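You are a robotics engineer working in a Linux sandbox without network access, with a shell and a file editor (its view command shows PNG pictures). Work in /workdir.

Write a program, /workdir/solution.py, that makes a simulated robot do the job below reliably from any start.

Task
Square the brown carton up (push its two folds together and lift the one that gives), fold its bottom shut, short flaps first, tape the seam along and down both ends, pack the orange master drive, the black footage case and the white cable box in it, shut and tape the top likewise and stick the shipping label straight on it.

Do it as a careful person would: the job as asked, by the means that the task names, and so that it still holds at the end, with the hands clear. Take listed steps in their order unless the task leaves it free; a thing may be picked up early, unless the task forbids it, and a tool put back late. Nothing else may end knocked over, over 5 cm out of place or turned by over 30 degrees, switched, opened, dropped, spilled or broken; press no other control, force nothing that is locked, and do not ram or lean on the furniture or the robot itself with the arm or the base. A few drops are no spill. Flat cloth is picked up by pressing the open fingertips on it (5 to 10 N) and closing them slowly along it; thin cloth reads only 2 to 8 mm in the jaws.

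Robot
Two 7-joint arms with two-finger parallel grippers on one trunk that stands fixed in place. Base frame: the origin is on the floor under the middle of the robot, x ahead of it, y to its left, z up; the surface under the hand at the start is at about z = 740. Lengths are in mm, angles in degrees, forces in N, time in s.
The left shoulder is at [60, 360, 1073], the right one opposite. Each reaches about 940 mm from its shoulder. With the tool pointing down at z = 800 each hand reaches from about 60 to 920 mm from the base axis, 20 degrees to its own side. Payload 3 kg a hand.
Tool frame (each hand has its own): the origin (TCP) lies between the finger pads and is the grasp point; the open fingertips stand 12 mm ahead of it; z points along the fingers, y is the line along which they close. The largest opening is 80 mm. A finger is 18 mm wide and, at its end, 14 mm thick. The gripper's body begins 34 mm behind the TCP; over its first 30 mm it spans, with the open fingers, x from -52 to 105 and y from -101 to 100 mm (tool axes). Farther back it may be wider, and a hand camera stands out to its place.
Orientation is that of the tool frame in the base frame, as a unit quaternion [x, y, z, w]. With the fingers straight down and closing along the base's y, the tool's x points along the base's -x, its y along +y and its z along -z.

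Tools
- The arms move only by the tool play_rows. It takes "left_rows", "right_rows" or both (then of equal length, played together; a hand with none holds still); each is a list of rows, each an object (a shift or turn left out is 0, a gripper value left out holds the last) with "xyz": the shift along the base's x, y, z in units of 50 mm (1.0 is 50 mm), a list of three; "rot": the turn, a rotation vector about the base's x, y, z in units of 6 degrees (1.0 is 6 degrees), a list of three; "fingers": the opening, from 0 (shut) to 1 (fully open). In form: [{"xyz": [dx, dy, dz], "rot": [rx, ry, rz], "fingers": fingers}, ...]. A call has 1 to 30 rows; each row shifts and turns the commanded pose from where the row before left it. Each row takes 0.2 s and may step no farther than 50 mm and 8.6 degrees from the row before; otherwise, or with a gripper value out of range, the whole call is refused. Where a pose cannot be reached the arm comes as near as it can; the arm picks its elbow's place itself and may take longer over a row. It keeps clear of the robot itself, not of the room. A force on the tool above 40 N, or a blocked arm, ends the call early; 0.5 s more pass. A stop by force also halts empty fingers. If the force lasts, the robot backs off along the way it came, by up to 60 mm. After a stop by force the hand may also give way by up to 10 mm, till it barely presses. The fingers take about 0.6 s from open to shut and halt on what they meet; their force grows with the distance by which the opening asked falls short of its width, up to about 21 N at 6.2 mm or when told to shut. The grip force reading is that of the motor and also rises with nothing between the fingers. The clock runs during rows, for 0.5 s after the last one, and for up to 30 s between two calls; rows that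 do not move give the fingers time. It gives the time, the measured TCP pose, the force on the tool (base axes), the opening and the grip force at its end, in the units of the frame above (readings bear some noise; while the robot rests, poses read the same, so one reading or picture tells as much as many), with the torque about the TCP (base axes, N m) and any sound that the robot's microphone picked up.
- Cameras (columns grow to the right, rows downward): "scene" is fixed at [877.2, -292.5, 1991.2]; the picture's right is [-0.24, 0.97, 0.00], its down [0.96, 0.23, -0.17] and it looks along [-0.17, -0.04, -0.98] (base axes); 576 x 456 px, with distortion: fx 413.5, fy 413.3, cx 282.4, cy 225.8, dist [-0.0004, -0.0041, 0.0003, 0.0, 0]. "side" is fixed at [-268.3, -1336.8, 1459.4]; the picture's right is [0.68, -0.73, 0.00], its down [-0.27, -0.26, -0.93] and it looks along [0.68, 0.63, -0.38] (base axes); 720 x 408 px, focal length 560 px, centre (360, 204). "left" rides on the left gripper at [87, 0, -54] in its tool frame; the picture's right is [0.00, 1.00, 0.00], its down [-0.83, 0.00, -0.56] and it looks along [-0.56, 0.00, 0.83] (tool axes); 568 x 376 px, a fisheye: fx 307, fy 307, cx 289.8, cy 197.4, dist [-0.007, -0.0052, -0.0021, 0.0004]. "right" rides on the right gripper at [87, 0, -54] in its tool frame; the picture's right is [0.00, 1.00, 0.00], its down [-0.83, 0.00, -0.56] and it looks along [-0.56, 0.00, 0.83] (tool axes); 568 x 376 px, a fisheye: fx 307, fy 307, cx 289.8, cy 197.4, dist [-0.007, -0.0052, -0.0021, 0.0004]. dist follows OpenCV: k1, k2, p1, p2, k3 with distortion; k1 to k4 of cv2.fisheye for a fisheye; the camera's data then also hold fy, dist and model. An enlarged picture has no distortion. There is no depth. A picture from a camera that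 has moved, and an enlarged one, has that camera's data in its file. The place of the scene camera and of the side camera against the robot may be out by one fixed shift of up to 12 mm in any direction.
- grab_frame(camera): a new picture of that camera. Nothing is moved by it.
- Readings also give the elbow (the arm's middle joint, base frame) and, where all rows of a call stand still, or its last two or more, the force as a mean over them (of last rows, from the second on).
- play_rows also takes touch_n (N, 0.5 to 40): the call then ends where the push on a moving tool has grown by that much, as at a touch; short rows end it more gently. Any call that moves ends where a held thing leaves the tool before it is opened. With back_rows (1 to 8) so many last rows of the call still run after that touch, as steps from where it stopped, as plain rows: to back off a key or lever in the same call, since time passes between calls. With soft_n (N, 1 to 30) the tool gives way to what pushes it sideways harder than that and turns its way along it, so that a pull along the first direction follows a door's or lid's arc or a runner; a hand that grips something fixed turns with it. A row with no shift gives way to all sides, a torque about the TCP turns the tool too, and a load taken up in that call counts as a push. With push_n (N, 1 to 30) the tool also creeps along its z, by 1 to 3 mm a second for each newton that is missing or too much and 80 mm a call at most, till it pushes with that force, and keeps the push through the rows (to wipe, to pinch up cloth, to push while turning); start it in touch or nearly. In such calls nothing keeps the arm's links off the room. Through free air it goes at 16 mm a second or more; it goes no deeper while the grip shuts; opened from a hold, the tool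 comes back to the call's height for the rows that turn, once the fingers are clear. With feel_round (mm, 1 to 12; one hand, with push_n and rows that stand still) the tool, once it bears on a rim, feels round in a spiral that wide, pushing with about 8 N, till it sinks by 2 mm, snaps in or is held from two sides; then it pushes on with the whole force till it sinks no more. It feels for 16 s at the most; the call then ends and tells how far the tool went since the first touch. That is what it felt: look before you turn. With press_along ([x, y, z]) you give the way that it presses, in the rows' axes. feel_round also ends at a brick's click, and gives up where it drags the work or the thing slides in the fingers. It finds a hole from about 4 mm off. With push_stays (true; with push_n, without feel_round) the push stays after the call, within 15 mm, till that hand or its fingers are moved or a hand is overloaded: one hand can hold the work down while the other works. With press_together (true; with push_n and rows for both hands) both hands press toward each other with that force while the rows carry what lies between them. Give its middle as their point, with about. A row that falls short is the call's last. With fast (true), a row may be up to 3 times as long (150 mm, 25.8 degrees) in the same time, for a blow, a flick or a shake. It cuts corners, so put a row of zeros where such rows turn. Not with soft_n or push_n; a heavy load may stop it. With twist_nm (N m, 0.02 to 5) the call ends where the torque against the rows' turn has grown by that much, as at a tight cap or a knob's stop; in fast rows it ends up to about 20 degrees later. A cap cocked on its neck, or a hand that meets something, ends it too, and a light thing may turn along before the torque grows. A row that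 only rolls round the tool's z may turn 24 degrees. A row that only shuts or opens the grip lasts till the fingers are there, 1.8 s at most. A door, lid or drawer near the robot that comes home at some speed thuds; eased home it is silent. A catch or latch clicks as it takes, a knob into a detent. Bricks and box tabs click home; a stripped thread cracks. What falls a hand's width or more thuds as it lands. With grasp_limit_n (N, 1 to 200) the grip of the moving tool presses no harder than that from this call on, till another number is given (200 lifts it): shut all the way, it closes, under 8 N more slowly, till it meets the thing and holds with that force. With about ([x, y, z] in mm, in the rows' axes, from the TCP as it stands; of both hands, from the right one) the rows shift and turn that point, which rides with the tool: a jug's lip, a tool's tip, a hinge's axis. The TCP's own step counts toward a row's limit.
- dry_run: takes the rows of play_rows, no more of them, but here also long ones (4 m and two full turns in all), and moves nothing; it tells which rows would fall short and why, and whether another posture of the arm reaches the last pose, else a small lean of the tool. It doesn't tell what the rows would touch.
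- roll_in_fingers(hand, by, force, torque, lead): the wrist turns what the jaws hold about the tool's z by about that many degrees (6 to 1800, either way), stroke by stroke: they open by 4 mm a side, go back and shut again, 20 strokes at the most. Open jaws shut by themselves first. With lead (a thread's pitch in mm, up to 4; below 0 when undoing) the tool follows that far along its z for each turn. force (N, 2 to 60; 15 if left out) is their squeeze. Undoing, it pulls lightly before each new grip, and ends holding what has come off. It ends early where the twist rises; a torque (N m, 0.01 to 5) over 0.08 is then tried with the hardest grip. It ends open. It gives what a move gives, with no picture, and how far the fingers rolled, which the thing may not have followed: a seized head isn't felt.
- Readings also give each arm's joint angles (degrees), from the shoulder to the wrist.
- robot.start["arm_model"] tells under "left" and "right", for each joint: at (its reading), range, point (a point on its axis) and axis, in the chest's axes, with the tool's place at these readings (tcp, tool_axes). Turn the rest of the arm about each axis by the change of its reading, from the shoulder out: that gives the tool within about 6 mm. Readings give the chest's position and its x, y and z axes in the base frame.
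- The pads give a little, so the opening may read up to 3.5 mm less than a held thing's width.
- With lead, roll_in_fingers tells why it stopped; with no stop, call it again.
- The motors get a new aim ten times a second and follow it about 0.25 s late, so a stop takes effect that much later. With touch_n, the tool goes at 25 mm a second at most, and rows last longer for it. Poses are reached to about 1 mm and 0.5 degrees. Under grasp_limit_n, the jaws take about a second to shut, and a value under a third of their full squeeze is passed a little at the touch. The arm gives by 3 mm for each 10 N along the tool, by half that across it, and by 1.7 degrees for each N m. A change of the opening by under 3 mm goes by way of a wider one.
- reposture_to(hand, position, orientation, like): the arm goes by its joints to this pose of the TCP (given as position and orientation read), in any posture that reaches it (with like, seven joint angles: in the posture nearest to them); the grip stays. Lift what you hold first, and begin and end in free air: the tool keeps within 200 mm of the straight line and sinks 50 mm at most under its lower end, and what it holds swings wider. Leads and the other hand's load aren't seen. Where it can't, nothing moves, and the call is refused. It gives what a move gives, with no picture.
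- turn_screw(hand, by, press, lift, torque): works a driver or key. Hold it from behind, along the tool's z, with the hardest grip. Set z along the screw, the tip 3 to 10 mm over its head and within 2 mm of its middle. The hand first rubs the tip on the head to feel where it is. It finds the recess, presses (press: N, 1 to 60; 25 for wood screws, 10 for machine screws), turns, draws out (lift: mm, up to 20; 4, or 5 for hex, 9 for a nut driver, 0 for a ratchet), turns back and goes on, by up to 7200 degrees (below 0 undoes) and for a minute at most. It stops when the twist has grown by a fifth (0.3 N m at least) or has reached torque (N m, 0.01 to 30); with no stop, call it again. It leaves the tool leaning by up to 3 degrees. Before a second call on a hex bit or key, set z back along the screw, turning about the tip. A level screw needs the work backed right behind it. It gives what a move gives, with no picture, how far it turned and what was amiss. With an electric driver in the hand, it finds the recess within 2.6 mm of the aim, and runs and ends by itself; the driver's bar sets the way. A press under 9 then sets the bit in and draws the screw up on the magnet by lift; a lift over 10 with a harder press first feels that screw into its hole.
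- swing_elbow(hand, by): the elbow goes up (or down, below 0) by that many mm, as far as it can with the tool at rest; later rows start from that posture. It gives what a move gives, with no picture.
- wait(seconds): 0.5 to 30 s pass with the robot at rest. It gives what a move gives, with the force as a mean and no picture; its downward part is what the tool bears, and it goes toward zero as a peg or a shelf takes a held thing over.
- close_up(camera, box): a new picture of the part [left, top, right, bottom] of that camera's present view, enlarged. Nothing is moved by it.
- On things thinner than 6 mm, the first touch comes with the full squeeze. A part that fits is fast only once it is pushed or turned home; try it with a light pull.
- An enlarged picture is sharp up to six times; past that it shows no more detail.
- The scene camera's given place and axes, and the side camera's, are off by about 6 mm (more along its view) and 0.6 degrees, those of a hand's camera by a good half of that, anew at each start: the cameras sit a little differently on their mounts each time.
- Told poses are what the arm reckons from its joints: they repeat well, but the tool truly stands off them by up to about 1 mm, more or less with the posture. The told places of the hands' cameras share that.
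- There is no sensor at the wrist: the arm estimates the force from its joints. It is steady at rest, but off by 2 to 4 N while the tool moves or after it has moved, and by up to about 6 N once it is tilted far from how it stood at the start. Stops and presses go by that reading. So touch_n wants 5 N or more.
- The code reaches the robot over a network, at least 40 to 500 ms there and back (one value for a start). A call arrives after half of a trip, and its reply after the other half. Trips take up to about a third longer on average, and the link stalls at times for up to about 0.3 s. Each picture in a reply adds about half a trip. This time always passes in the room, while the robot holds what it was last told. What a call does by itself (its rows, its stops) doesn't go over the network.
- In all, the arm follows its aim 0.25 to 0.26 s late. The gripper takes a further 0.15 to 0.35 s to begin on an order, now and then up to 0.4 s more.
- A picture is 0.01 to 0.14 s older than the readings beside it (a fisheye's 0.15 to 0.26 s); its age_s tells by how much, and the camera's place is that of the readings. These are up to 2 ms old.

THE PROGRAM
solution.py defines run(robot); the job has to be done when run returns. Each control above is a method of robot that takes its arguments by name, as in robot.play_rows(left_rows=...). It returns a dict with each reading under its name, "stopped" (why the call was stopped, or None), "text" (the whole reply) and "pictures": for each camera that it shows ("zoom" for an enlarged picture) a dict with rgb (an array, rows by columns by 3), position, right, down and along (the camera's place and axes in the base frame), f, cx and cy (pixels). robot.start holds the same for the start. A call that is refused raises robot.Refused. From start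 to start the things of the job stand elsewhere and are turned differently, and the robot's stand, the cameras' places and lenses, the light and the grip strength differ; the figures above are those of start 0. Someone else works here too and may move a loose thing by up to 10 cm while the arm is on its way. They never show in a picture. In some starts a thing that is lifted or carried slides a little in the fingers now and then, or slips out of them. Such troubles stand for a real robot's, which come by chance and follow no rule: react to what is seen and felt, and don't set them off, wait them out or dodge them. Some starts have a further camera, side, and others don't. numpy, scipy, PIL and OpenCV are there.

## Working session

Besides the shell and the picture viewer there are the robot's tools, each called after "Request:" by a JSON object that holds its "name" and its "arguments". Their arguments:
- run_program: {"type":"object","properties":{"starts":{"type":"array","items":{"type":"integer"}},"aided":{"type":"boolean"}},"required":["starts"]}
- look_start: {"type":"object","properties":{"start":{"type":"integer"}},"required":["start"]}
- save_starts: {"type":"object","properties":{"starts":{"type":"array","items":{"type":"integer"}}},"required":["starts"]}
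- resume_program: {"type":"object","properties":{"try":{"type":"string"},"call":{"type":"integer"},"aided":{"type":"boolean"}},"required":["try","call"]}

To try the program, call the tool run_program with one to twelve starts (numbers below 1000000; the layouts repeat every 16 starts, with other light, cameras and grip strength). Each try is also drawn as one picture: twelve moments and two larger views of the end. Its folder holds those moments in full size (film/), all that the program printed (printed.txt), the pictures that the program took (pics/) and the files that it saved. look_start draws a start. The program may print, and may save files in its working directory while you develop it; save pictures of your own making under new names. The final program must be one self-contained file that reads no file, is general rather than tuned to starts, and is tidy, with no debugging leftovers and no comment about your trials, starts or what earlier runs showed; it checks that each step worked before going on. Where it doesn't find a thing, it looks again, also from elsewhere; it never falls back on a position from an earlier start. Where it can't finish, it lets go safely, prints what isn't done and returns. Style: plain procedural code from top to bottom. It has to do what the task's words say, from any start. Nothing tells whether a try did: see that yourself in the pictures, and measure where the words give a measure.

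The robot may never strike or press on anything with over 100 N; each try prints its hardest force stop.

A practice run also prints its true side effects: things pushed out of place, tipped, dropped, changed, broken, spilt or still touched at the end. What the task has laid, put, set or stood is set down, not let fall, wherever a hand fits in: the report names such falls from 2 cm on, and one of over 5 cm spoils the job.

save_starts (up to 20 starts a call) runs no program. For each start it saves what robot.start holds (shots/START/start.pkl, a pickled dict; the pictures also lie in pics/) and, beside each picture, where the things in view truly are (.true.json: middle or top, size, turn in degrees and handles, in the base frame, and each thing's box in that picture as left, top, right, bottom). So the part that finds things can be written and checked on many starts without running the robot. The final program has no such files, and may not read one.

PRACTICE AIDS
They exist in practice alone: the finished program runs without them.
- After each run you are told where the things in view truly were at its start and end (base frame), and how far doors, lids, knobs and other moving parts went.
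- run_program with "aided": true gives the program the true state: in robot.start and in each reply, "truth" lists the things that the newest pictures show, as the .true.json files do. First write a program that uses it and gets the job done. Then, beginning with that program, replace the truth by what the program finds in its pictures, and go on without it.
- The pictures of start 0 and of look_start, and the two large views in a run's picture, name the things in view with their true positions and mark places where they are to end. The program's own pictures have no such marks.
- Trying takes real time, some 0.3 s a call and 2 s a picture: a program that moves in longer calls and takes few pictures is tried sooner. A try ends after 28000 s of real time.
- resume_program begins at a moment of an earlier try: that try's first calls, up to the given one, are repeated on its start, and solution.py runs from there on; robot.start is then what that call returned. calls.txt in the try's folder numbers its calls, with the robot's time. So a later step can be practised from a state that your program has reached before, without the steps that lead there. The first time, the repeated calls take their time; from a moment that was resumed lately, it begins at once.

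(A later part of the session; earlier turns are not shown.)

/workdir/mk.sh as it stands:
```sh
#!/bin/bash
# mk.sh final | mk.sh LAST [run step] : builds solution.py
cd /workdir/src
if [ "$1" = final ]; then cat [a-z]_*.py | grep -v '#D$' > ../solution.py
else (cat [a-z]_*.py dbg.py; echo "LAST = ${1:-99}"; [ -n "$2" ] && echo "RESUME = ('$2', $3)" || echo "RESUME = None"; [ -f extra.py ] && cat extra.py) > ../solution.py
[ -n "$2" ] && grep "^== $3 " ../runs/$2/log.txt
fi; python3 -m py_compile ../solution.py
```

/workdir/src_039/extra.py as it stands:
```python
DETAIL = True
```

```bash
cd /workdir && cp src/extra.py dev/extra_087.py && rm src/extra.py && ./mk.sh final && python3 tools/unused.py; awk 'length>130' solution.py | wc -l; grep -n -i "truth\|dbg\|#D\|trial\|start [0-9]" solution.py; wc solution.py; cp -r src src_088; cp solution.py dev/final_088.py; grep -n -B12 -A12 "450-451" runs/087_start195/log.txt | cut -c1-220
```

```text
undefined set()
long 1002 131
1
453:    def misfit(trial, blurred, offset):
454:        return -outline_contrast(view, blurred, [at(trial, part) for part in shape(*trial[3:])], offset, creases)
 1690 10331 79655 solution.py
177- R -136,-45,38 d-4.6,3,-1.3 F-12,-2,-6 L2,0,10 T0.51 o22.1 g30,17,4 a-0,-1 c 3,-87 1 sk 87.8 snap
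178-[409] cut 38 wall -16.0 |r 312,-390,960 e1.9 F-10,-7,-6 o22 bb90 bt90 ft90 lt93 rb90 rt93 
179- R -175,-46,40 d2.7,4,-0.3 F-3,-2,-7 L2,1,10 T-0.36 o22.1 g29,17,4 a-1,-1 c 3,-87 1 sk 87.8 
180- R -100,30,0 d3.2,-220,-1.1 F-5,-3,-7 L2,2,11 T-0.39 o21.8 g29,17,5 a0,-0 c 3,-87 1 sk 87.8 
181-rips 0 snaps 1
182-   [413] FLIP left q-81,26,116,142,-18,29,-21 at 479,49,1057
183-[424] carton 508.6,-312.6,22.7,-2.3 c0.30,0.31 yaw -157.0 or:0,-11,758/0 bl:-2,-14,781/0 wh:-1,-12,809/-1 
184-   tape end -1 0.46 along 0.62
185-   tape end 1 0.61
186-== 11 stick the label on [call 440] t=962.2 real=1078
187-[445] carton 508.2,-313.0,22.6,-2.0 c0.30 yaw -157.0 or:1,-11,758/0 bl:-1,-13,781/0 wh:-1,-12,809/-1 
188-[450] beside |l 456,-191,827 F-0,2,-1 q42,38,11,111,157,33,6 |r 560,-438,829 d1,-2,2 e0.9 F-0,-6,7 q3,49,-33,98,55,106,15 bb90 bt90 fb90 ft90 lt93 rb90 rt93 
189:   [450-451] SHIFTED red tape gun by -6,17,3 to 553,-507,776 yaw 13.0 tilt 8
190-   [451-452] SHIFTED red tape gun by -3,7,0 to 550,-500,776 yaw 13.0 tilt 8
191-[452] squeezed |l 468,-218,827 d-1,3,0 F-4,7,2 |r 548,-410,828 d1,-4,2 e1.0 F2,-10,4 bb90 bt90 fb90 ft90 lt93 rb90 rt93 
192-   [452-453] SHIFTED orange master drive by 76,29,-1 to 590,-294,758 yaw 180.0 tilt 0
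193-   [452-453] SHIFTED black footage case by 76,29,-1 to 588,-296,781 yaw 0.0 tilt 0
194-   [452-453] SHIFTED white cable box by 76,29,-1 to 589,-295,809 yaw 180.0 tilt 0
195-   [452-453] SHIFTED red tape gun by 1,-5,-3 to 551,-505,773 yaw 13.0 tilt 0
196-[453] rolled |l 590,-178,827 d0,3,0 F-4,7,1 q30,50,11,90,97,41,43 |r 590,-385,828 d-0,-5,1 F-2,-11,1 q7,42,-30,112,74,92,24 bb90 bt90 fb90 ft90 lb90 lt93 rt93 
197-[461] carton 589.7,-282.6,-0.0,-2.4 c0.31 yaw 180.0 or:0,-11,758/0 bl:-2,-13,781/0 wh:-1,-11,809/0 
198-[466] under |l 589,140,825 F-3,1,-2 o24 q21,26,1,125,-132,21,59 bb90 bt90 lb90 lt93 rb90 rt93 
199-   [466-467] SHIFTED shipping label by 4,0,11 to 639,140,830 yaw -90.0 tilt 0
200-   [467-468] SHIFTED shipping label by 2,0,3 to 641,140,833 yaw -90.0 tilt 0
201-[468] grasp |l 592,140,843 F1,0,-2 bb90 bt90 lb90 lt93 rb90 rt93 
```

```bash
cd /workdir && cat src/h_label.py src/z_run.py
```

```text
# ---------------------------------------------------------------- labelling

LABEL_GRIP = rot(Y, -90) @ rot(Z, -90) @ DOWN


def label_pose(spot, x, y, z, pitch, in_hand=(-4, 0, 0)):
    """The left hand's pose that has the label's near edge at (x, y, z) of the spot and the label pitched down ahead."""
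    axes = rot(Y, pitch) @ rot(Z, -in_hand[2])
    return pose_at(spot, vec(x, y, z) - axes @ (*in_hand[:2], 0), axes @ LABEL_GRIP)


def carry_label(*poses, **options):
    """Paper is too thin for the hand to feel surely, so a stop for its loss is passed over, and a look decides."""
    for pose in poses:
        require(any(go('left', pose, may_stop=True, **options) for _ in range(4)), 'the left hand was stopped')


def held_label_shape(droop):
    """The label in the fingers: its tab is held flat, and the rest hangs from it by the angle."""
    length, width = LABEL_SIZE
    crease, rest = (LABEL_TAB - length / 2) * X, length - LABEL_TAB
    return [crease + (block(rest, width, 0) + rest / 2 * X) @ rot(Y, droop).T,
            crease + block(LABEL_TAB, width, 0) - LABEL_TAB / 2 * X]


def take_label():
    """Pinches the label's free end and peels it off the feeder. Gives the spot of its near edge in the fingers."""
    find_label()
    spot, edge = state['label'], -LABEL_SIZE[0] / 2
    move(gate('left'), step=49, grip=24)
    reposture('left', label_pose(spot, edge - 40, 0, LABEL_Z + 170, 45), (29, 35, -1, 111, -109, 21, 41))
    go('left', label_pose(spot, edge - 35, 0, LABEL_Z + 14, 45), step=25)
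    go('left', label_pose(spot, edge - 10, 0, LABEL_Z + 9, 45), label_pose(spot, edge + 8, 0, LABEL_Z + 9, 45), step=5)
    note('under', 'l', q=True)  #D
    go('left', label_pose(spot, edge + LABEL_TAB * (1 - cos(45)), 0, LABEL_Z + LABEL_TAB * sin(45), 45), step=3, grip=14)
    grasp('left', 'label', 1, 24)
    dbg_label()  #D
    carry_label(label_pose(spot, edge - 40, 0, LABEL_Z + 75, 45), label_pose(spot, edge - 105, 0, LABEL_Z + 115, 30), step=8)
    note('peeled', 'l', q=True)  #D
    position, rotation = measured('left')
    axes = rotation @ LABEL_GRIP.T
    view = look_closer(look(), position + 53 * axes[:, 0], 110)
    view = dict(view, position=(view['position'] - position) @ axes, axes=axes.T @ view['axes'])
    guesses = [(53 * cos(yaw), 53 * sin(yaw), yaw, droop) for yaw in range(-20, 21, 4) for droop in (10, 20, 30)]
    seen, contrast = fit_outline(view, 'bright', held_label_shape, guesses, (4, 1.5))
    dbg('in hand', seen, contrast); dbg_label()  #D
    require(contrast > 0.15, 'the label is not in the hand')
    return (*at(seen, edge * X)[:2], seen[2])


def lay_label(spot, top):
    """Lays the label on the spot, far end first, and pins that end with the right hand while the left one lets go."""
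    in_hand, far, rest = take_label(), LABEL_SIZE[0] / 2, LABEL_SIZE[0] - LABEL_TAB

    def held(slope, pitch, back=0, up=0):
        """The label's far end on the carton, its tab pitched and the rest sloping by these angles."""
        return label_pose(spot, far - rest * cos(slope) - LABEL_TAB * cos(pitch) - back, 0,
                          top + rest * sin(slope) + LABEL_TAB * sin(pitch) + up, pitch, in_hand)

    carry_label(held(45, 30, up=50), step=20)
    check_unmoved('carton')
    carry_label(held(45, 30, up=8), step=20)
    carry_label(held(45, 30), held(30, 37), held(15, 44), held(0, 50), step=3, turn=2)
    note('laid', 'l', q=True); dbg_label()  #D
    pin = pose_at(spot, *by_tips(vec(far - 14, -15, top + 7), rot(Y, 10) @ rot(X, 45) @ rot(Z, -90) @ DOWN))
    move(gate('right'), {'right': moved(pin, vec(0, -80, 80))}, {'right': moved(pin, 15 * Z)}, grip=0)
    go('right', moved(pin, -3 * Z), step=3)
    note('tacked'); dbg_label()  #D
    carry_label(held(0, 50), grip=9)
    del state['held']['left']
    carry_label(held(0, 50, 20, 20), step=2)
    note('released'); dbg_label()  #D
    shift('left', vec(-20, 70, 100), may_stop=True)
    shift('right', 70 * Z)
    move(gate('left'), step=49, may_stop=True)


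def press_label(spot, top):
    """Presses the label down with the right hand's fingertips, from end to end."""
    def dab(x, height):
        return pose_at(spot, *by_tips(vec(x, 0, top + height), DOWN))

    places = np.linspace(1, -1, 7) * (LABEL_SIZE[0] / 2 - 12)
    go('right', dab(places[0], 50), dab(places[0], 12), grip=30)
    go('right', *(dab(x, height) for x in places for height in (8, -3.5, -3.5, -3.5, 8)), step=4)
    shift('right', 150 * Z)


def stick_label():
    """Sticks the label lengthwise on one top flap, with the carton where the left wrist passes the right shoulder."""
    def place():
        return vec(*at(lengthwise(), 43 * Y)[:2], lengthwise()[2])

    shut, top = standing_shape(ON_BOTTOM, 90, 90), ON_BOTTOM + LONG_CREASE + CARD / 2
    find_carton(shut)
    if state['carton'][0] < 535:
        shove_carton(ON_BOTTOM, vec(min(state['mat'][0] + 55, 590), min(work_spot()[1], -280), 0))
        find_carton(shut)
    lay_label(place(), top)
    press_label(place(), top)
    find_carton(shut)
    view = look_closer(look(), at(place(), top * Z), 100)
    match, turn = max((likeness('label', view, place() + (0, 0, turn), top, 30), turn) for turn in range(-20, 21))
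    dbg('label match', round(match, 2), turn); dbg_label()  #D
    require(match > 0.5 and abs(turn) < 6, 'the label is not straight on the carton')

# ---------------------------------------------------------------- the job

def look_round():
    """Finds the mat and calibrates the overview: the scene camera if it looks from above, else the right hand's."""
    state['overview'] = 'scene' if state['robot'].start['pictures']['scene']['along'][2] < -sin(55) else 'right'
    park()
    find_mat()
    calibrate()
    park()
    find_mat()


STEPS = [
    ('look round', look_round),
    ('square the carton up', square_up),
    ('stand the carton bottom up', stand_bottom_up),
    ('fold the bottom shut', fold_shut, ON_FLAPS),
    ('tape the bottom', tape_seam, ON_FLAPS),
    ('turn the carton over', turn_over),
    *((f'pack the {name}', pack_item, name) for name in ITEMS),
    ('fold the top shut', fold_shut, ON_BOTTOM),
    ('tape the top', tape_seam, ON_BOTTOM),
    ('stick the label on', stick_label),
]


def succeeds(name, step, *arguments):
    try:
        step(*arguments)
    except (Unfinished, state['robot'].Refused) as trouble:
        print(f'An attempt to {name} failed: {trouble}')
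        dbg_crash('RETRY')  #D
        return False
    except Exception:  #D
        dbg_crash('CRASH')  #D
        raise  #D
    return True


def run(robot):
    state.update(robot=robot, reply=robot.start, heard='', correction=np.zeros(6), items=dict.fromkeys(ITEMS),
                 views={}, seen={}, prints={}, held={}, lifted=set(), greyness=0)
    state['aim'] = {hand: measured(hand) for hand in SIDE}
    for number, step in enumerate(STEPS):
        if not dbg_step(number, step[0]): continue  #D
        state.update(begun=set(), tried=[], doubted={})
        failures = 0
        while not succeeds(*step):
            failures += 1
            if not any(succeeds('let go', let_go) for _ in range(3)) or failures == 8:
                print('Not done: ' + '; '.join(name for name, *_ in STEPS[number:]))
                return
    print('Done: the carton is packed, taped and labelled.')
```

```bash
cd /workdir && cat src/a_base.py src/e_carton.py; awk 'length>130 {print FILENAME": "FNR}' src/[a-z]_*.py
```

```text
"""Squares up a flat carton, shuts and tapes its bottom, packs it, shuts and tapes its top and labels it.

Lengths are in mm, angles in degrees. A pose is (position, rotation matrix); a spot is (x, y, yaw) on the table.
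"""
import re
from functools import partial
from itertools import product

import cv2
import numpy as np
from scipy.ndimage import map_coordinates
from scipy.optimize import least_squares, minimize
from scipy.spatial.transform import Rotation

X, Y, Z = np.eye(3)
DOWN = np.diag([-1.0, 1.0, -1.0])
SIDE = {'left': 1, 'right': -1}
SHOULDER = {'left': (60, 360), 'right': (60, -360)}
RIGHT_SHOULDER = np.array([*SHOULDER['right'], 1073.0])

TABLE, MAT = 740.0, 744.0
MAT_SIZE = (370, 960)

# The carton: card thickness, half its inside, half its walls' height (to the long and the short flaps' creases).
CARD = 3.6
HALF_LONG, HALF_SHORT = 120.0, 85.0
LONG_CREASE, SHORT_CREASE, FLAP = 51.0, 47.0, 85.0
FLAT_SIZE = (2 * (HALF_LONG + HALF_SHORT), 2 * (LONG_CREASE + FLAP))
LYING_ANGLE, SPRUNG_ANGLE = 70, 55  # where the opened walls and the folded long flaps spring back to

# Height of the walls' middle as the carton lies on a long wall or a short one, or stands on flaps or on its bottom.
ON_LONG_WALL = MAT + HALF_SHORT + CARD
ON_SHORT_WALL = MAT + HALF_LONG + CARD
ON_FLAPS = MAT + LONG_CREASE + FLAP
ON_BOTTOM = MAT + LONG_CREASE + CARD / 2

ITEMS = {
    'orange master drive': dict(size=(105, 56, 22), tone='warm', sticker=36),
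    'black footage case': dict(size=(85, 50, 24), tone='black', sticker=31),
    'white cable box': dict(size=(110, 52, 32), tone='white', sticker=0),
}
CARRY_Z = ON_BOTTOM + LONG_CREASE + FLAP + 48
LABEL_SIZE, LABEL_TAB, LABEL_Z = (114, 76), 38, 819.0
FINGER_FACE = np.array([9.0, 0.0, 2.0])

# Parts of the tape gun, seen from a point on its handle: x toward the roller, y toward the roll.
ROLLER, ROLL, KNOB, HANDLE, BUTT = np.array([[178.0, -35, 0], [73, 25, 0], [73, 25, 40], [-49.5, 0, 0], [-89, 0, -2]])
ROLLER_RADIUS, ROLL_RADIUS, GUN_GRIP, GUN_Z = 12.0, 54.0, 11.0, 768.0
# The ways that it can lie: how far it is rolled about its handle, and how steeply it then rises toward the roller.
READY, ON_ROLL, ON_BACK, UPSIDE_DOWN = (0, 0), (-90, 21), (90, 7), (180, 0)
PROPPED = (-90, 3), (-90, -15), (-90, -32), (-90, -50)
STANCES = READY, ON_ROLL, ON_BACK, UPSIDE_DOWN, *PROPPED

state = {}


class Unfinished(Exception):
    """A step could not be done."""


# ---------------------------------------------------------------- geometry

def vec(*values):
    return np.array(values, float)


def rot(axis, angle):
    return Rotation.from_rotvec(np.radians(angle) * np.asarray(axis, float) / np.linalg.norm(axis)).as_matrix()


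def sin(angle):
    return np.sin(np.radians(angle))


def cos(angle):
    return np.cos(np.radians(angle))


def wrap(angle, period=360):
    return (angle + period / 2) % period - period / 2


def at(spot, points):
    """Points given in a spot's own axes, in the base frame."""
    c, s = cos(spot[2]), sin(spot[2])
    return np.asarray(points, float) @ np.array([[c, s, 0], [-s, c, 0], [0, 0, 1]]) + (spot[0], spot[1], 0)


def within(spot, points):
    """Points of the base frame in a spot's own axes."""
    return (np.asarray(points, float) - (spot[0], spot[1], 0)) @ rot(Z, spot[2])


def pose_at(spot, position, rotation):
    return at(spot, position), rot(Z, spot[2]) @ rotation


def near(spot, other, distance, angle):
    return np.linalg.norm(spot[:2] - other[:2]) < distance and abs(wrap(spot[2] - other[2], 180)) < angle


def block(length, width, *heights):
    """Corners of a centred rectangle at each of the heights."""
    return np.array([(i * length / 2, j * width / 2, z) for z in heights for i in (-1, 1) for j in (-1, 1)])


# ---------------------------------------------------------------- squaring the carton up

def work_spot():
    """Where on the mat both arms reach the carton well, its seam pointing at the right shoulder."""
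    x, y = state['mat'][:2]
    x, y = np.clip(595, x - 85, x + 70), np.clip(-270, y - 20, y + 25)
    return vec(x, y, bearing('right', (x, y)))


def taping_spot(middle):
    """Where the level tape gun passes the right shoulder, and the hand that holds it is above the table or off its edge."""
    x = np.clip(590, state['mat'][0] - 85, state['mat'][0] + (95 if middle == ON_FLAPS else -35))
    return vec(x, np.interp(x, (460, 610), (-335, -260)), np.interp(x, (560, 610), (22, 10)))


def lengthwise():
    """The carton's spot with x along its long walls, away from the robot."""
    return vec(*state['carton'][:2], wrap(state['carton'][2], 180))


def crosswise():
    """The carton's spot with x along its short walls, away from the robot."""
    return vec(*state['carton'][:2], wrap(state['carton'][2] + 90, 180))


def flat_route():
    """Spots on the flat carton's way to where both hands have room at its folds: first off its neighbours, then round."""
    def room(spot):
        hands = fold_hands(spot + (0, 0, 90), 1.6, -7)
        points = np.vstack([hand_points(hands['left'], 0), hand_points(hands['right'], 20), rim_points(spot, *FLAT_SIZE)])
        return min(clearance(points, fixtures()), 5), min(clearance(points, item_blocks()), 6)

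    start, mat = state['carton'], state['mat']
    offset = np.r_[within(mat, (*start[:2], 0))[:2] + 20, start[2] + 90 - mat[2]]
    if np.all(np.abs(offset) < (40, 35, 6)) and min(room(start)) > 2:
        return [start]
    end = max((vec(*at(mat, (x, y, 0))[:2], mat[2] - 90) for x in (-25, -40, -10) for y in (-15, -25, -5, -35)), key=room)
    if np.all(np.abs(end - start) < 4):
        return [start]
    middle = vec((start[0] + end[0]) / 2, mat[1] - 14 if abs(end[2] - start[2]) > 10 else end[1], start[2])
    return [start, *np.linspace(middle, end, 9)]


def drag_flat_carton(route):
    """Presses the flat carton with both hands and slides it along the route."""
    line = rot(Z, -(route[0][2] + route[-1][2]) / 2) @ Y

    def hands(spot, heights):
        turn = rot(Z, (spot[2] - (route[0][2] + route[-1][2]) / 2) / 2)
        return {hand: by_tips(at(spot, 105 * s * line + heights[hand] * Z), turn @ rot(X, -12 * s) @ rot(Z, -90 * s) @ DOWN)
                for hand, s in SIDE.items()}

    heights = dict.fromkeys(SIDE, MAT + 22)
    move(gate(*SIDE), raised(hands(route[0], heights), 200), raised(hands(route[0], heights), 30), grip=20)
    check_unmoved('carton')
    move(hands(route[0], heights), step=10)
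    for hand in SIDE:
        require(touch(hand, -22 * Z), 'the flat carton was not felt')
        heights[hand] = measured(hand)[0][2] - 14
    move(*(hands(spot, heights) for spot in route), step=12)
    note('dragged')  #D
    move(raised(hands(route[-1], heights), 200))


def fold_hands(spot, angle, squeeze, slide=0, tip=1.6, lean=8, press=0):
    """The hands on the two folds, with the lower short wall raised to the angle and the lower long wall to tip."""
    hinge = vec(-25, HALF_SHORT - HALF_LONG + slide, MAT)
    left = hinge + 2 * HALF_LONG * vec(0, cos(tip), sin(tip)) + (0, -squeeze, -1.8)
    right = hinge + (2 * HALF_SHORT - press) * vec(0, -cos(angle), sin(angle)) + (0, squeeze, 3.6)
    stop, hook = rot(X, -lean) @ rot(Z, -90) @ DOWN, rot(X, 10.4 + tip) @ DOWN
    return {'left': pose_at(spot, left - stop @ (-9, 0, 11), stop),
            'right': pose_at(spot, right - hook @ (0, -10, 8), hook)}


def open_carton():
    """Pushes the two folds together, lifts the one that gives, and bends the corners past square so that they stay."""
    spot = crosswise()
    hands, slide = partial(fold_hands, spot), state['mat'][1] - 110 - spot[1]
    beside = hands(1.6, -7)
    move(gate(*SIDE), raised(beside, 200), raised(beside, 40), grip={'left': 0, 'right': 20})
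    check_unmoved('carton')
    move(raised(beside, 5), step=5, touch_n=14)
    move(beside, step=0.6)
    note('beside')  #D
    move(hands(1.6, 0), hands(2, 8), step=1.5)
    note('pushed')  #D
    move(*(hands(*stage) for stage in ((4, 8), (6, 7), (10, 5), (16, 3), (25, 1.5), (40, 0.5, 0, 2), (55, 0.5, 0, 2.6))), step=5)
    note('55')  #D
    free = force('right')[2]
    stages = ((56, 4, 12), (62, 8, 25), (72, 13, 36), (82, 17, 44), (88, 17, 45))
    move(*(hands(angle, 0.5, slide, tip, lean) for angle, tip, lean in stages), step=7, turn=3)
    move(hands(88, 0.5, slide, 16, 43, 1), step=1.5)
    note('88')  #D
    upright = force('right')[2] - free > 3
    shift('left', 15 * Y, step=2, may_stop=True)
    shift('left', vec(-40, 60, 200))
    require(upright, 'the carton did not open')
    bends = ((95, 1), (108, 0.5), (120, 0), (130, 0), (115, 0), (100, 0), (85, 0), (100, 0), (115, 0), (130, 0))
    returns = [(angle, -1) for angle in range(118, 60, -12)]
    go('right', *(hands(angle, 0, slide, 0, press=press)['right'] for angle, press in bends), step=7)
    note('130')  #D
    go('right', *(hands(angle, 0, slide, 0, press=press)['right'] for angle, press in returns), step=8)
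    shift('right', vec(0, -30, 10), step=5)
    shift('right', 120 * Z)
    state['carton'] = vec(*at(spot, (0, HALF_SHORT + slide, 0))[:2], state['carton'][2])


def square_up():
    for _ in range(6):
        find_label()
        find_gun()
        find_items()
        find_flat_carton()
        route = flat_route()
        fold = (*at(route[-1], (-FLAT_SIZE[0] / 2 - 14, -25, 0))[:2], route[-1][2])
        needed = [(spot, *FLAT_SIZE, MAT + 13) for spot in route[1:]] + [(fold, 26, 30, MAT + 13)]
        if items_on(needed):
            move_item_aside(items_on(needed)[0], needed, [(route[0], *FLAT_SIZE, MAT + 13)])
        elif len(route) > 1:
            drag_flat_carton(route)
        else:
            open_carton()
            find_carton(lying_shape)
            return require(state['skew'] > -20, 'the carton fell flat again')
    raise Unfinished('the flat carton could not be laid ready')


# ---------------------------------------------------------------- turning the carton

def roll(start, end, half_gap, heights, pitch, hold, angle=90):
    """Squeezes the carton between both hands and turns it forward by the angle while it goes from spot to spot.

    heights are those of the walls' middle before, during and after; hold is where the hands bear on the walls.
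    """
    def hands(part, height, gap):
        turn, spot, poses = rot(Y, angle * part), start + (end - start) * part, {}
        for hand, s in SIDE.items():
            # A carton that is turned to the left needs a flatter left hand, or the forearm cannot twist far enough.
            lean = np.interp(spot[2], (8, 18), (65, 77)) if hand == 'left' and angle and half_gap == HALF_SHORT else 65
            rotation = rot(Y, pitch) @ rot(X, -lean * s) @ rot(Z, 90 * s) @ DOWN
            position = hold + s * (half_gap + CARD + gap) * Y - rotation @ (9, 0, 12)
            poses[hand] = pose_at(spot, height * Z + turn @ position, turn @ rotation)
        return poses

    (before, during, after), lift = heights, 25 if angle else 0
    if is_parked('left'):
        outside = hands(0, 1060, 120)
        move(gate(*SIDE), step=49, grip=80)
        reposture('left', outside['left'], (25, 35, 10, 100, 90, 45, 5))
        reposture('right', outside['right'], (-12, 30, -17, 110, 60, 92, -10))
        check_unmoved('carton')
    move(hands(0, before + 60, 45), hands(0, before, 35), hands(0, before, 30), step=25)
    free = force('left') - force('right')
    note('beside', q=True)  #D
    move(hands(0, before, 10), step=10)
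    move(hands(0, before, -3.5), step=3)
    state['begun'].add('roll')
    note('squeezed')  #D
    move(hands(0, before + lift, -3.5), hands(0.25, during, -3.5), hands(0.5, during, -3.5), hands(0.75, during, -3.5),
         hands(1, after + lift, -3.5), hands(1, after + lift / 4, -3.5), step=12, turn=4)
    note('rolled', q=True)  #D
    held = (force('left') - force('right') - free)[1] > 4
    move(hands(1, after, -3.5), hands(1, after, 8), step=3)
    move(hands(1, after + 55, 14), hands(0.5, after + 70, 50), step=20)
    state['carton'] = vec(*end[:2], state['carton'][2] + end[2] - start[2])
    require(held, 'the carton slipped from between the hands')


def leave_sideways():
    """Takes both hands from the carton's sides up past its flaps."""
    move({hand: (vec(*state['aim'][hand][0][:2], 1050) + (-90, 50 * s, 0), state['aim'][hand][1]) for hand, s in SIDE.items()},
         may_stop=True)


def shove_carton(middle, target):
    """Slides the shut carton to the target spot between both hands. Their squeeze turns it where they could not reach round it."""
    park()
    state['carton'] = lengthwise()
    state['carton'][2] -= np.clip(state['carton'][2] - np.interp(state['carton'][0], (520, 660), (24, 5)), 0, 18)
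    roll(lengthwise(), target, HALF_SHORT, (middle, middle + 2, middle), 0, 33 * Z, angle=0)
    leave_sideways()


def stand_bottom_up():
    standing, again = standing_shape(ON_FLAPS), 'roll' in state['begun']
    if find_carton(lying_shape, standing) if again else find_carton(lying_shape):
        start = vec(*at(state['carton'], HALF_SHORT * cos(LYING_ANGLE + state['skew']) * X)[:2], crosswise()[2])
        roll(start, work_spot(), HALF_LONG, (ON_LONG_WALL - 2, 930, ON_FLAPS), -45, vec(-2, 0, 32))
        leave_sideways()
        require(find_carton(standing, lying_shape), 'the carton does not stand')


def turn_over():
    """Rolls the carton forward onto a short wall, and from there onto its taped bottom."""
    def bottom_is_up():
        dbg(f'   face {np.median(tape_contrast(look(), seam_places(ON_FLAPS + LONG_CREASE), X)):.2f}')  #D
        return np.median(tape_contrast(look(), seam_places(ON_FLAPS + LONG_CREASE), X)) > 0.05

    state['carton'], spot = lengthwise(), work_spot()
    spot[1] = min(spot[1], state['mat'][1] + 5)
    standing, again = standing_shape(ON_BOTTOM), 'roll' in state['begun']
    if find_carton(standing, upended_shape) if again else find_carton(standing):
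        if again and not bottom_is_up():
            return
        roll(lengthwise(), spot * (1, 1, 0) + (25, 0, 0), HALF_SHORT, (ON_FLAPS, 945, ON_SHORT_WALL), -45, vec(-2, 0, 2))
    roll(lengthwise(), spot, HALF_SHORT, (ON_SHORT_WALL, 895, ON_BOTTOM), -62, vec(-33, 0, 1))
    leave_sideways()
    require(find_carton(standing, upended_shape) and not bottom_is_up(), 'the carton is not open at the top')


def slide_carton(middle, target):
    """Pinches an upright long flap and leads the carton to the target spot."""
    start = vec(*state['carton'][:2], wrap(state['carton'][2] + 35, 180) - 35)
    edge = middle + LONG_CREASE + FLAP

    def pinch(spot, height):
        return pose_at(spot, (0, -HALF_SHORT - CARD / 2, edge + height), DOWN)

    move(gate('right'), {'right': pinch(start, 60)}, step=49, grip=50)
    check_unmoved('carton')
    go('right', pinch(start, -20), step=15)
    fingers(0, 'right')
    note('pinched', 'r')  #D
    require(1 < opening('right') < 8, 'the flap is not between the fingers')
    go('right', *(pinch(spot, -19) for spot in np.linspace(start, target, 9)), step=12, turn=5)
    note('slid', 'r')  #D
    fingers(50, 'right')
    go('right', pinch(target, 60))
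    state['carton'] = np.array(target)


# ---------------------------------------------------------------- folding

def fold_short_flaps(middle):
    """Folds both short flaps in at once, and on past level by closing the fingers, so that they stay down."""
    spot = crosswise()

    def hands(angle, radius, gap=-2):
        poses = {}
        for hand, s in SIDE.items():
            rotation = rot(X, -15 * s) @ DOWN
            point, normal = flap_point(s, HALF_LONG, middle + SHORT_CREASE, angle, radius, gap)
            corner = min((rotation @ (0, -s * y, 12) for y in (40, 54)), key=normal.dot)
            poses[hand] = pose_at(spot, point + 29 * X - corner, rotation)
        return poses

    move(gate(*SIDE), raised(hands(0, 62, 20), 90), step=49, grip=80)
    check_unmoved('carton')
    move(hands(0, 62, 15), step=20)
    move(*(hands(angle, 62) for angle in (0, 20, 40, 60, 74)), step=8)
    for _ in range(2):
        move(*(hands(angle, 50) for angle in (90, 110, 125)), step=8)
        fingers(15, *SIDE, may_stop=True)
        note('bent')  #D
        fingers(80, *SIDE, may_stop=True)
        move(*(hands(angle, 50, 0) for angle in (110, 90, 72)), step=8, grip=80)
    move(raised(hands(72, 50, 0), 110), step=20)


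def fold_long_flaps(middle):
    """Folds both long flaps shut at once, a few times over to weaken their creases."""
    spot = lengthwise()

    def hands(angle, radius=62, gap=-3):
        poses = {}
        for hand, s in SIDE.items():
            rotation = rot(X, -30 * s) @ rot(Z, -90 * s) @ DOWN
            point, normal = flap_point(s, HALF_SHORT, middle + LONG_CREASE, angle, radius, gap)
            poses[hand] = pose_at(spot, *by_tips(point + normal * 9 * abs(normal @ rotation[:, 0]), rotation))
        return poses

    move(gate(*SIDE), raised(hands(0, gap=30), 90), step=49, grip=80)
    check_unmoved('carton')
    move(hands(0, gap=20), step=20)
    move(hands(0, 65), hands(20, 65), step=5)
    note('20')  #D
    for _ in range(3):
        move(*(hands(angle) for angle in (40, 60, 75, 90)), step=7)
        if _ == 2: note('90')  #D
        move(*(hands(angle, gap=0) for angle in (75, 60, 40)), step=10)
    move(raised(hands(20, gap=30), 60))


def fold_shut(middle):
    all_up, short_in, all_in = standing_shape(middle), standing_shape(middle, 90), standing_shape(middle, 90, SPRUNG_ANGLE)
    across = work_spot() - (0, 0, 90)
    find_carton(all_up, short_in)
    if not near(state['carton'], across, 50, 15):
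        slide_carton(middle, across)
        find_carton(all_up, short_in)
    fold_short_flaps(middle)
    require(find_carton(short_in, all_up), 'the short flaps did not stay down')
    slide_carton(middle, taping_spot(middle))
    find_carton(short_in)
    fold_long_flaps(middle)
    require(find_carton(all_in, short_in), 'the long flaps did not stay folded')
src/d_find.py: 145
src/e_carton.py: 177
src/f_tape.py: 97
```

```bash
cd /workdir && cat src/f_tape.py; sed -n 1000,1004p solution.py
```

```text
# ---------------------------------------------------------------- taping

def overturn(pose, most=120):
    """By how much the pose would take the right hand's last joint more than so far from its middle."""
    return wrist_turn('right', pose) - np.clip(wrist_turn('right', pose), -most, most)


def wrist(pose):
    """Where the right forearm ends with the hand at the pose."""
    inward = ((RIGHT_SHOULDER - pose[0]) @ pose[1])[:2]
    return pose[0] + pose[1] @ (*(88 * inward / np.linalg.norm(inward)), -210)


def overreach(pose):
    """By how much the pose is too far out for the right arm."""
    return max(np.linalg.norm(wrist(pose) - RIGHT_SHOULDER) - 690, 0)


def aloft(pose):
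    """A pose within reach, above this one, that has the gun clear of the carton's flaps."""
    high = vec(*pose[0][:2], pose[0][2] + 265), pose[1]
    return moved(high, -1.3 * overreach(high) * X)


def gun_grips(stance):
    """Grips that keep the hand's body off the gun: point and rotation in its axes, width, and whether the grip bears it."""
    for turn, lean, tilt in product(range(0, 360, 45), range(-45, 46, 15), (-12, 0, 12)):
        rotation = gun_axes(stance).T @ rot(X, tilt) @ rot(Y, lean) @ rot(Z, turn) @ DOWN
        places = [(KNOB, 23, False)] if stance == READY and lean == tilt == 0 else []
        if turn % 180 == 0 and stance[1]:
            places += [(ROLL - 36 * rotation[:, 2], 58, True), (ROLLER, 58, False), (HANDLE, 26, False)]
        elif turn % 180 == 0 and stance == READY:
            places += [(0 * X, 23, True), (BUTT, 23, False)]
        elif turn == 180:
            places += [(BUTT, 23, True), (ROLLER - 14 * Z, 30, False)]
        for point, width, bears in places:
            x, _, z = ((np.vstack(gun_parts()) - point) @ rotation).T
            if not np.any((z < -32 - 0.13 * np.abs(x)) & (x > -55) & (x < 115)):
                yield point, rotation, width, bears


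def on_gun(spot, stance, grip):
    return pose_at(spot, gun_points(stance, grip[0]) + (ground(spot) - MAT) * Z, gun_axes(stance) @ grip[1])


def tow_gun():
    """Pulls the pinched gun off the carton and toward its place."""
    away, home = state['gun'] - state['carton'], state['gun place'] - state['gun']
    shift('right', vec(*away[:2], 0) * 20 / np.linalg.norm(away[:2]), step=8)
    shift('right', vec(*home[:2], 0) * min(1, 150 / np.linalg.norm(home[:2])), step=12)


def flip_gun():
    """Lifts the upturned gun by its handle's end until it hangs, stands it on its nose, and lays it down right side up."""
    def arc(spot, rotation, angle, length):
        return pose_at(spot, BUTT + (300 * (1 - cos(angle)), 0, MAT + 25 * cos(angle) + length * sin(angle)), rotation)

    place = state['gun place'] - (70, 0, 0)
    go('right', *(arc(state['gun'], rot(Y, -12) @ rot(Z, 180) @ DOWN, angle, 345) for angle in (15, 30, 45, 60, 70)), step=15)
    go('right', arc(place, rot(Y, -35) @ DOWN, 75, 320), step=15, turn=4)
    note('hangs', 'r', q=True); dbg_side()  #D
    touch('right', -55 * Z, step=2)
    length = measured('right')[0][2] - MAT
    note('stands', 'r', q=True); dbg_side()  #D
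    go('right', *(arc(place, rot(Y, -0.45 * angle) @ DOWN, angle, length) for angle in range(70, -1, -10)), step=12)


def carry_gun(stance, grip):
    """Lifts the gun and sets it down at its place, turned as nearly as the wrist allows. From on edge, it is left to tip over."""
    level, leaning, place = (stance[0], 0), (stance[0] / 2, 0), state['gun place']
    end = vec(*at(place, 35 * (stance != READY) * Y)[:2], place[2] + 180 * (stance == ON_BACK))
    end[2] += overturn(on_gun(end, level, grip))
    end[0] -= 1.3 * overreach(on_gun(end, leaning, grip))
    last = on_gun(end, leaning, grip)
    go('right', moved(state['aim']['right'], 130 * Z), aloft(state['aim']['right']), step=25)
    swing_to('right', aloft(on_gun(end, level, grip)))
    go('right', moved(last, 150 * Z), moved(last, 20 * Z), step=25, turn=6)
    touch('right', -20 * Z, step=1.5)


def fetch_gun(stance):
    """Takes a dropped gun where the hand has most room. Carries it to its place if that grip bears it, else tows it."""
    blocks = fixtures()[:2] + item_blocks() + [carton_block(state['carton']), (state['mat'], 2000, 2000, MAT - 8)]

    def merit(grip):
        pose, home = on_gun(state['gun'], stance, grip), on_gun(state['gun place'], stance, grip)
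        forearm = np.linspace(wrist(pose), RIGHT_SHOULDER + 300 * Z, 20)
        room = min(clearance(hand_points(pose, grip[2] + 22), blocks), clearance(forearm, blocks) - 55, 14)
        strain = overreach(moved(pose, 130 * Z)) / 2 + abs(overturn(pose, 150)) + 8 * np.hypot(*pose[1][:2, 2])
        repeats = sum(np.linalg.norm(leg(earlier, pose)) < 15 for earlier in state['tried'])
        return room - strain - 6 * repeats - (abs(overturn(home)) / 20 if grip[3] else 8)

    grip = max(gun_grips(stance), key=merit)
    first, (_, _, width, bears) = on_gun(state['gun'], stance, grip), grip
    dbg('fetch', stance, fm(grip[0]), 'z' + fm(first[1][:, 2], 1), f"turn {wrist_turn('right', first):.0f}", round(merit(grip)))  #D
    require(merit(grip) > -20, 'the hand cannot get at the tape gun')
    state['tried'].append(first)
    move(gate('right'), step=49, grip=width + 22)
    swing_to('right', aloft(first))
    go('right', moved(first, 130 * Z), step=25)
    touch('right', -130 * Z, step=5, push=12)
    require(measured('right')[0][2] - first[0][2] < 10, 'the hand met something on its way to the tape gun')
    if bears:
        grasp('right', 'tape gun', width, width + 22)
        if stance == UPSIDE_DOWN:
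            flip_gun()
        else:
            carry_gun(stance, grip)
        del state['held']['right']
    else:
        fingers(0, 'right')
        tow_gun()
    note('set', 'r', q=True)  #D
    fingers(width + 22, 'right')
    shift('right', -45 * state['aim']['right'][1][:, 2], step=5)
    go('right', aloft(state['aim']['right']), may_stop=True)


def ready_gun(shapes):
    """Finds the carton and the tape gun. A dropped gun is laid back as it lay."""
    for _ in range(6):
        find_carton(*shapes)
        stance = find_gun()
        if 'tape gun' not in state['lifted']:
            state['gun place'] = state['gun']
        offset = state['gun'] - state['gun place']
        if stance == READY and np.linalg.norm(offset[:2]) < 25 and abs(wrap(offset[2])) < 10:
            state['tried'].clear()
            return state['lifted'].discard('tape gun')
        fetch_gun(stance)
    raise Unfinished('the tape gun could not be laid ready')


def take_gun():
    """Grasps the handle with one finger up against the roll, which keeps the gun from turning in the jaws."""
    def on_handle(x, height=0):
        return pose_at(state['gun'], (x, 0, GUN_Z + height), DOWN)

    move(gate('right'), {'right': on_handle(-3, 200)}, {'right': on_handle(-3, 50)}, grip=46)
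    check_unmoved('tape gun')
    go('right', on_handle(-3), step=12)
    fingers(28, 'right')
    go('right', on_handle(GUN_GRIP + 3), step=2)
    grasp('right', 'tape gun', 23, 46)
    state['held']['right']['pose'] = pose_at(state['gun place'], (GUN_GRIP - 1, 0, GUN_Z), DOWN)
    state['lifted'].add('tape gun')
    dbg_gun()  #D
    position, rotation = on_handle(GUN_GRIP, 120)
    go('right', (position, rotation), (vec(540, position[1], GUN_Z + 330), rotation), step=30)


def run_tape(spot, top):
    """Holds the long flaps shut with the left hand, and rolls tape up the far end, along the seam and down the near end."""
    end, along, reach = HALF_LONG + CARD, rot(Z, spot[2]) @ X, ROLLER - GUN_GRIP * X
    on_both = pose_at(spot, *by_tips(vec(-68, 0, top + 4.5), rot(Z, -35) @ rot(Y, -30) @ DOWN))
    on_one = pose_at(spot, *by_tips(vec(0, 73, top + 4), rot(X, -26) @ rot(Z, -90) @ DOWN))

    def gun_pose(x, z, lean, y=4):
        """The pose that has the roller's axle at x along the seam and z above the top, the handle leaning toward the robot."""
        axes = rot(Y, -lean) @ np.column_stack([-Z, X, -Y])
        return pose_at(spot, vec(x, y, top + z) - axes @ reach, axes @ DOWN)

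    def roller(*stages, **options):
        if DETAIL: return dbg_roller(stages, options, gun_pose, spot, top, reach)  #D
        go('right', *(gun_pose(*stage) for stage in stages), **options)

    move(gate('left'), step=49, grip=76)
    reposture('left', moved(on_both, 150 * Z), (45, 30, 10, 85, -35, 45, 55))
    go('left', moved(on_both, 70 * Z))
    check_unmoved('carton')
    go('left', moved(on_both, -8.5 * Z), step=6)
    note('held', 'l', q=True)  #D
    take_gun()

    # Press the roller on the far end until the tape is heard to run, then go up that end and halfway along the seam.
    roller((-20, 70, 0, -180), (60, 50, 0), (end + 10, 35, 0), (end + 32, 10, -4), (end + 24, -44, -4), step=25, turn=6)
    state['heard'] = ''
    for depth in (7, 14, 22, 32):
        roller((end - depth, -44, -4), (end - depth, -35, -4), step=3)
        if 'rip' in state['heard']:
            break
    note(f'pressed {depth}', q=True)  #D
    require('rip' in state['heard'], 'the tape did not take on the far end')
    roller((end - depth, -14, -4), (end + 8, -6, -2), step=4)
    roller((end + 13, 6, 12), (end + 12, 9, 30), (end, 16, 35), step=4, turn=4)
    note('free', 'r')  #D
    downward = dict(push_n=12, press_along=[0, 0, -1])
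    roller((end - 14, 7, 35), (end - 35, 7, 30), (end - 65, 10, 12), step=4, turn=3)
    roller((15, 10, 12), step=4, **downward)
    note('mid', 'r')  #D

    # The left hand makes way. The hand's height on the rest of the seam tells how far the roller stands out of the jaws.
    go('left', moved(on_both, 40 * Z), moved(on_both, rot(Z, spot[2]) @ (-20, 90, 50)), moved(on_one, 25 * Z), step=25)
    go('left', moved(on_one, -8 * Z), step=3)
    note('side', q=True)  #D
    roller((6 - end, 10, 12), step=4, **downward)
    reach[0] += measured('right')[0][2] - gun_pose(0, ROLLER_RADIUS, 12)[0][2]
    state['aim']['right'] = gun_pose(6 - end, ROLLER_RADIUS - 3, 12)
    note(f"top reach {reach[0]:.1f}", 'r', q=True)  #D

    # Round the corner and down the near end; once more and harder if no tape ran.
    roller((3 - end, 9, 30), (-end, 9, 45), step=10, turn=4)
    roller((-end - 6, 13, 55), (-end - 16, 5, 66), (-end - 20, -5, 88), (-end - 22, -10, 100), step=10, turn=4)
    note('near', q=True)  #D
    for again, push in enumerate((7, 10)):
        if again:
            roller((-end - 22, -44, 100), (-end - 22, -10, 100), step=5)
        state['heard'] = ''
        inward = dict(push_n=float(np.clip(push - force('right') @ along, 4, 15)), press_along=along.tolist())
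        rest = measured('right')[0][2] - gun_pose(0, -44, 100)[0][2]
        for stroke, step in ((2, 0.25), (rest, 4)):
            n = len(state['heard'])  #D
            shift('right', -stroke * Z, step=step, **inward)
            note(f"down {inward['push_n']:.0f} {rest:.0f} " + state['heard'][n:], 'r'); dbg_gun()  #D
        state['aim']['right'] = measured('right')
        if 'rip' in state['heard']:
            break
    state['begun'].add('tape')
    wall = (measured('right')[0] - gun_pose(0, -45, 100)[0]) @ along

    # Tip the gun until its blade cuts the tape.
    state['heard'] = ''
    roller((wall - 1, -45, 87), (wall - 1, -45, 73), (wall, -45, 60), step=10, turn=4)
    for depth, lean in ((2, 45), (4, 38), (6, 30)):
        if 'snap' not in state['heard']:
            roller((wall + depth, -45, lean), step=10, turn=4)
            note(f'cut {lean} wall {wall + end:.1f}', 'r')  #D
    roller((wall - 35, -46, 40), step=6)
    roller((wall - 40, 40, 28), (-100, 30, 0, -220), step=30, turn=6)
    dbg('rips', state['heard'].count('rip'), 'snaps', state['heard'].count('snap'))  #D
    shift('left', vec(0, 40, 100))
    shift('left', vec(0, 250, 100), may_stop=True)
    put_back('right')
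    state['lifted'].discard('tape gun')


def is_taped(top):
    """Looks with the right hand's camera whether the tape runs all along the seam and down both ends."""
    def view_from(x, height, yaw, point, radius):
        pose = pose_at(spot, (x, 0, top + height), rot(Z, yaw) @ DOWN)
        swing_to('right', moved(pose, (150 - height) * Z))
        go('right', pose)
        view = look_closer(look('right'), at(spot, point), radius)
        shift('right', (150 - height) * Z, may_stop=True)
        return view

    spot, contrasts = lengthwise(), []
    along = tape_contrast(look(), seam_places(top), X)
    move(gate('right'), step=49, grip=80)
    if along.min() < 0.1:
        along = np.maximum(along, tape_contrast(view_from(-60, 170, 0, top * Z, 130), seam_places(top), X))
    for end in (-1, 1):
        place = vec(end * (HALF_LONG + CARD), 0, top - 28)
        contrasts += [*tape_contrast(view_from(150 * end, 30, 75 * (end + 1), place, 70), [place], Z)]
    dbg(f'   tape end -1 {contrasts[0]:.2f} along {along.min():.2f}\n   tape end 1 {contrasts[1]:.2f}')  #D
    return min(*along, *contrasts) > 0.05


def tape_seam(middle):
    top, shapes = middle + LONG_CREASE + CARD / 2, [standing_shape(middle, 90, angle) for angle in (90, SPRUNG_ANGLE)]
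    ready_gun(shapes)
    if 'tape' in state['begun'] and is_taped(top):
        return
    if not near(state['carton'], taping_spot(middle), 15, 6):
        shove_carton(middle, taping_spot(middle))
        find_carton(*shapes)
    park()
    run_tape(lengthwise(), top)
    find_carton(*shapes)
    require(is_taped(top), 'the tape does not run along the seam and down both ends')

def shove_carton(middle, target):
    """Slides the shut carton to the target spot between both hands. Their squeeze turns it where they could not reach round it."""
    park()
    state['carton'] = lengthwise()
```

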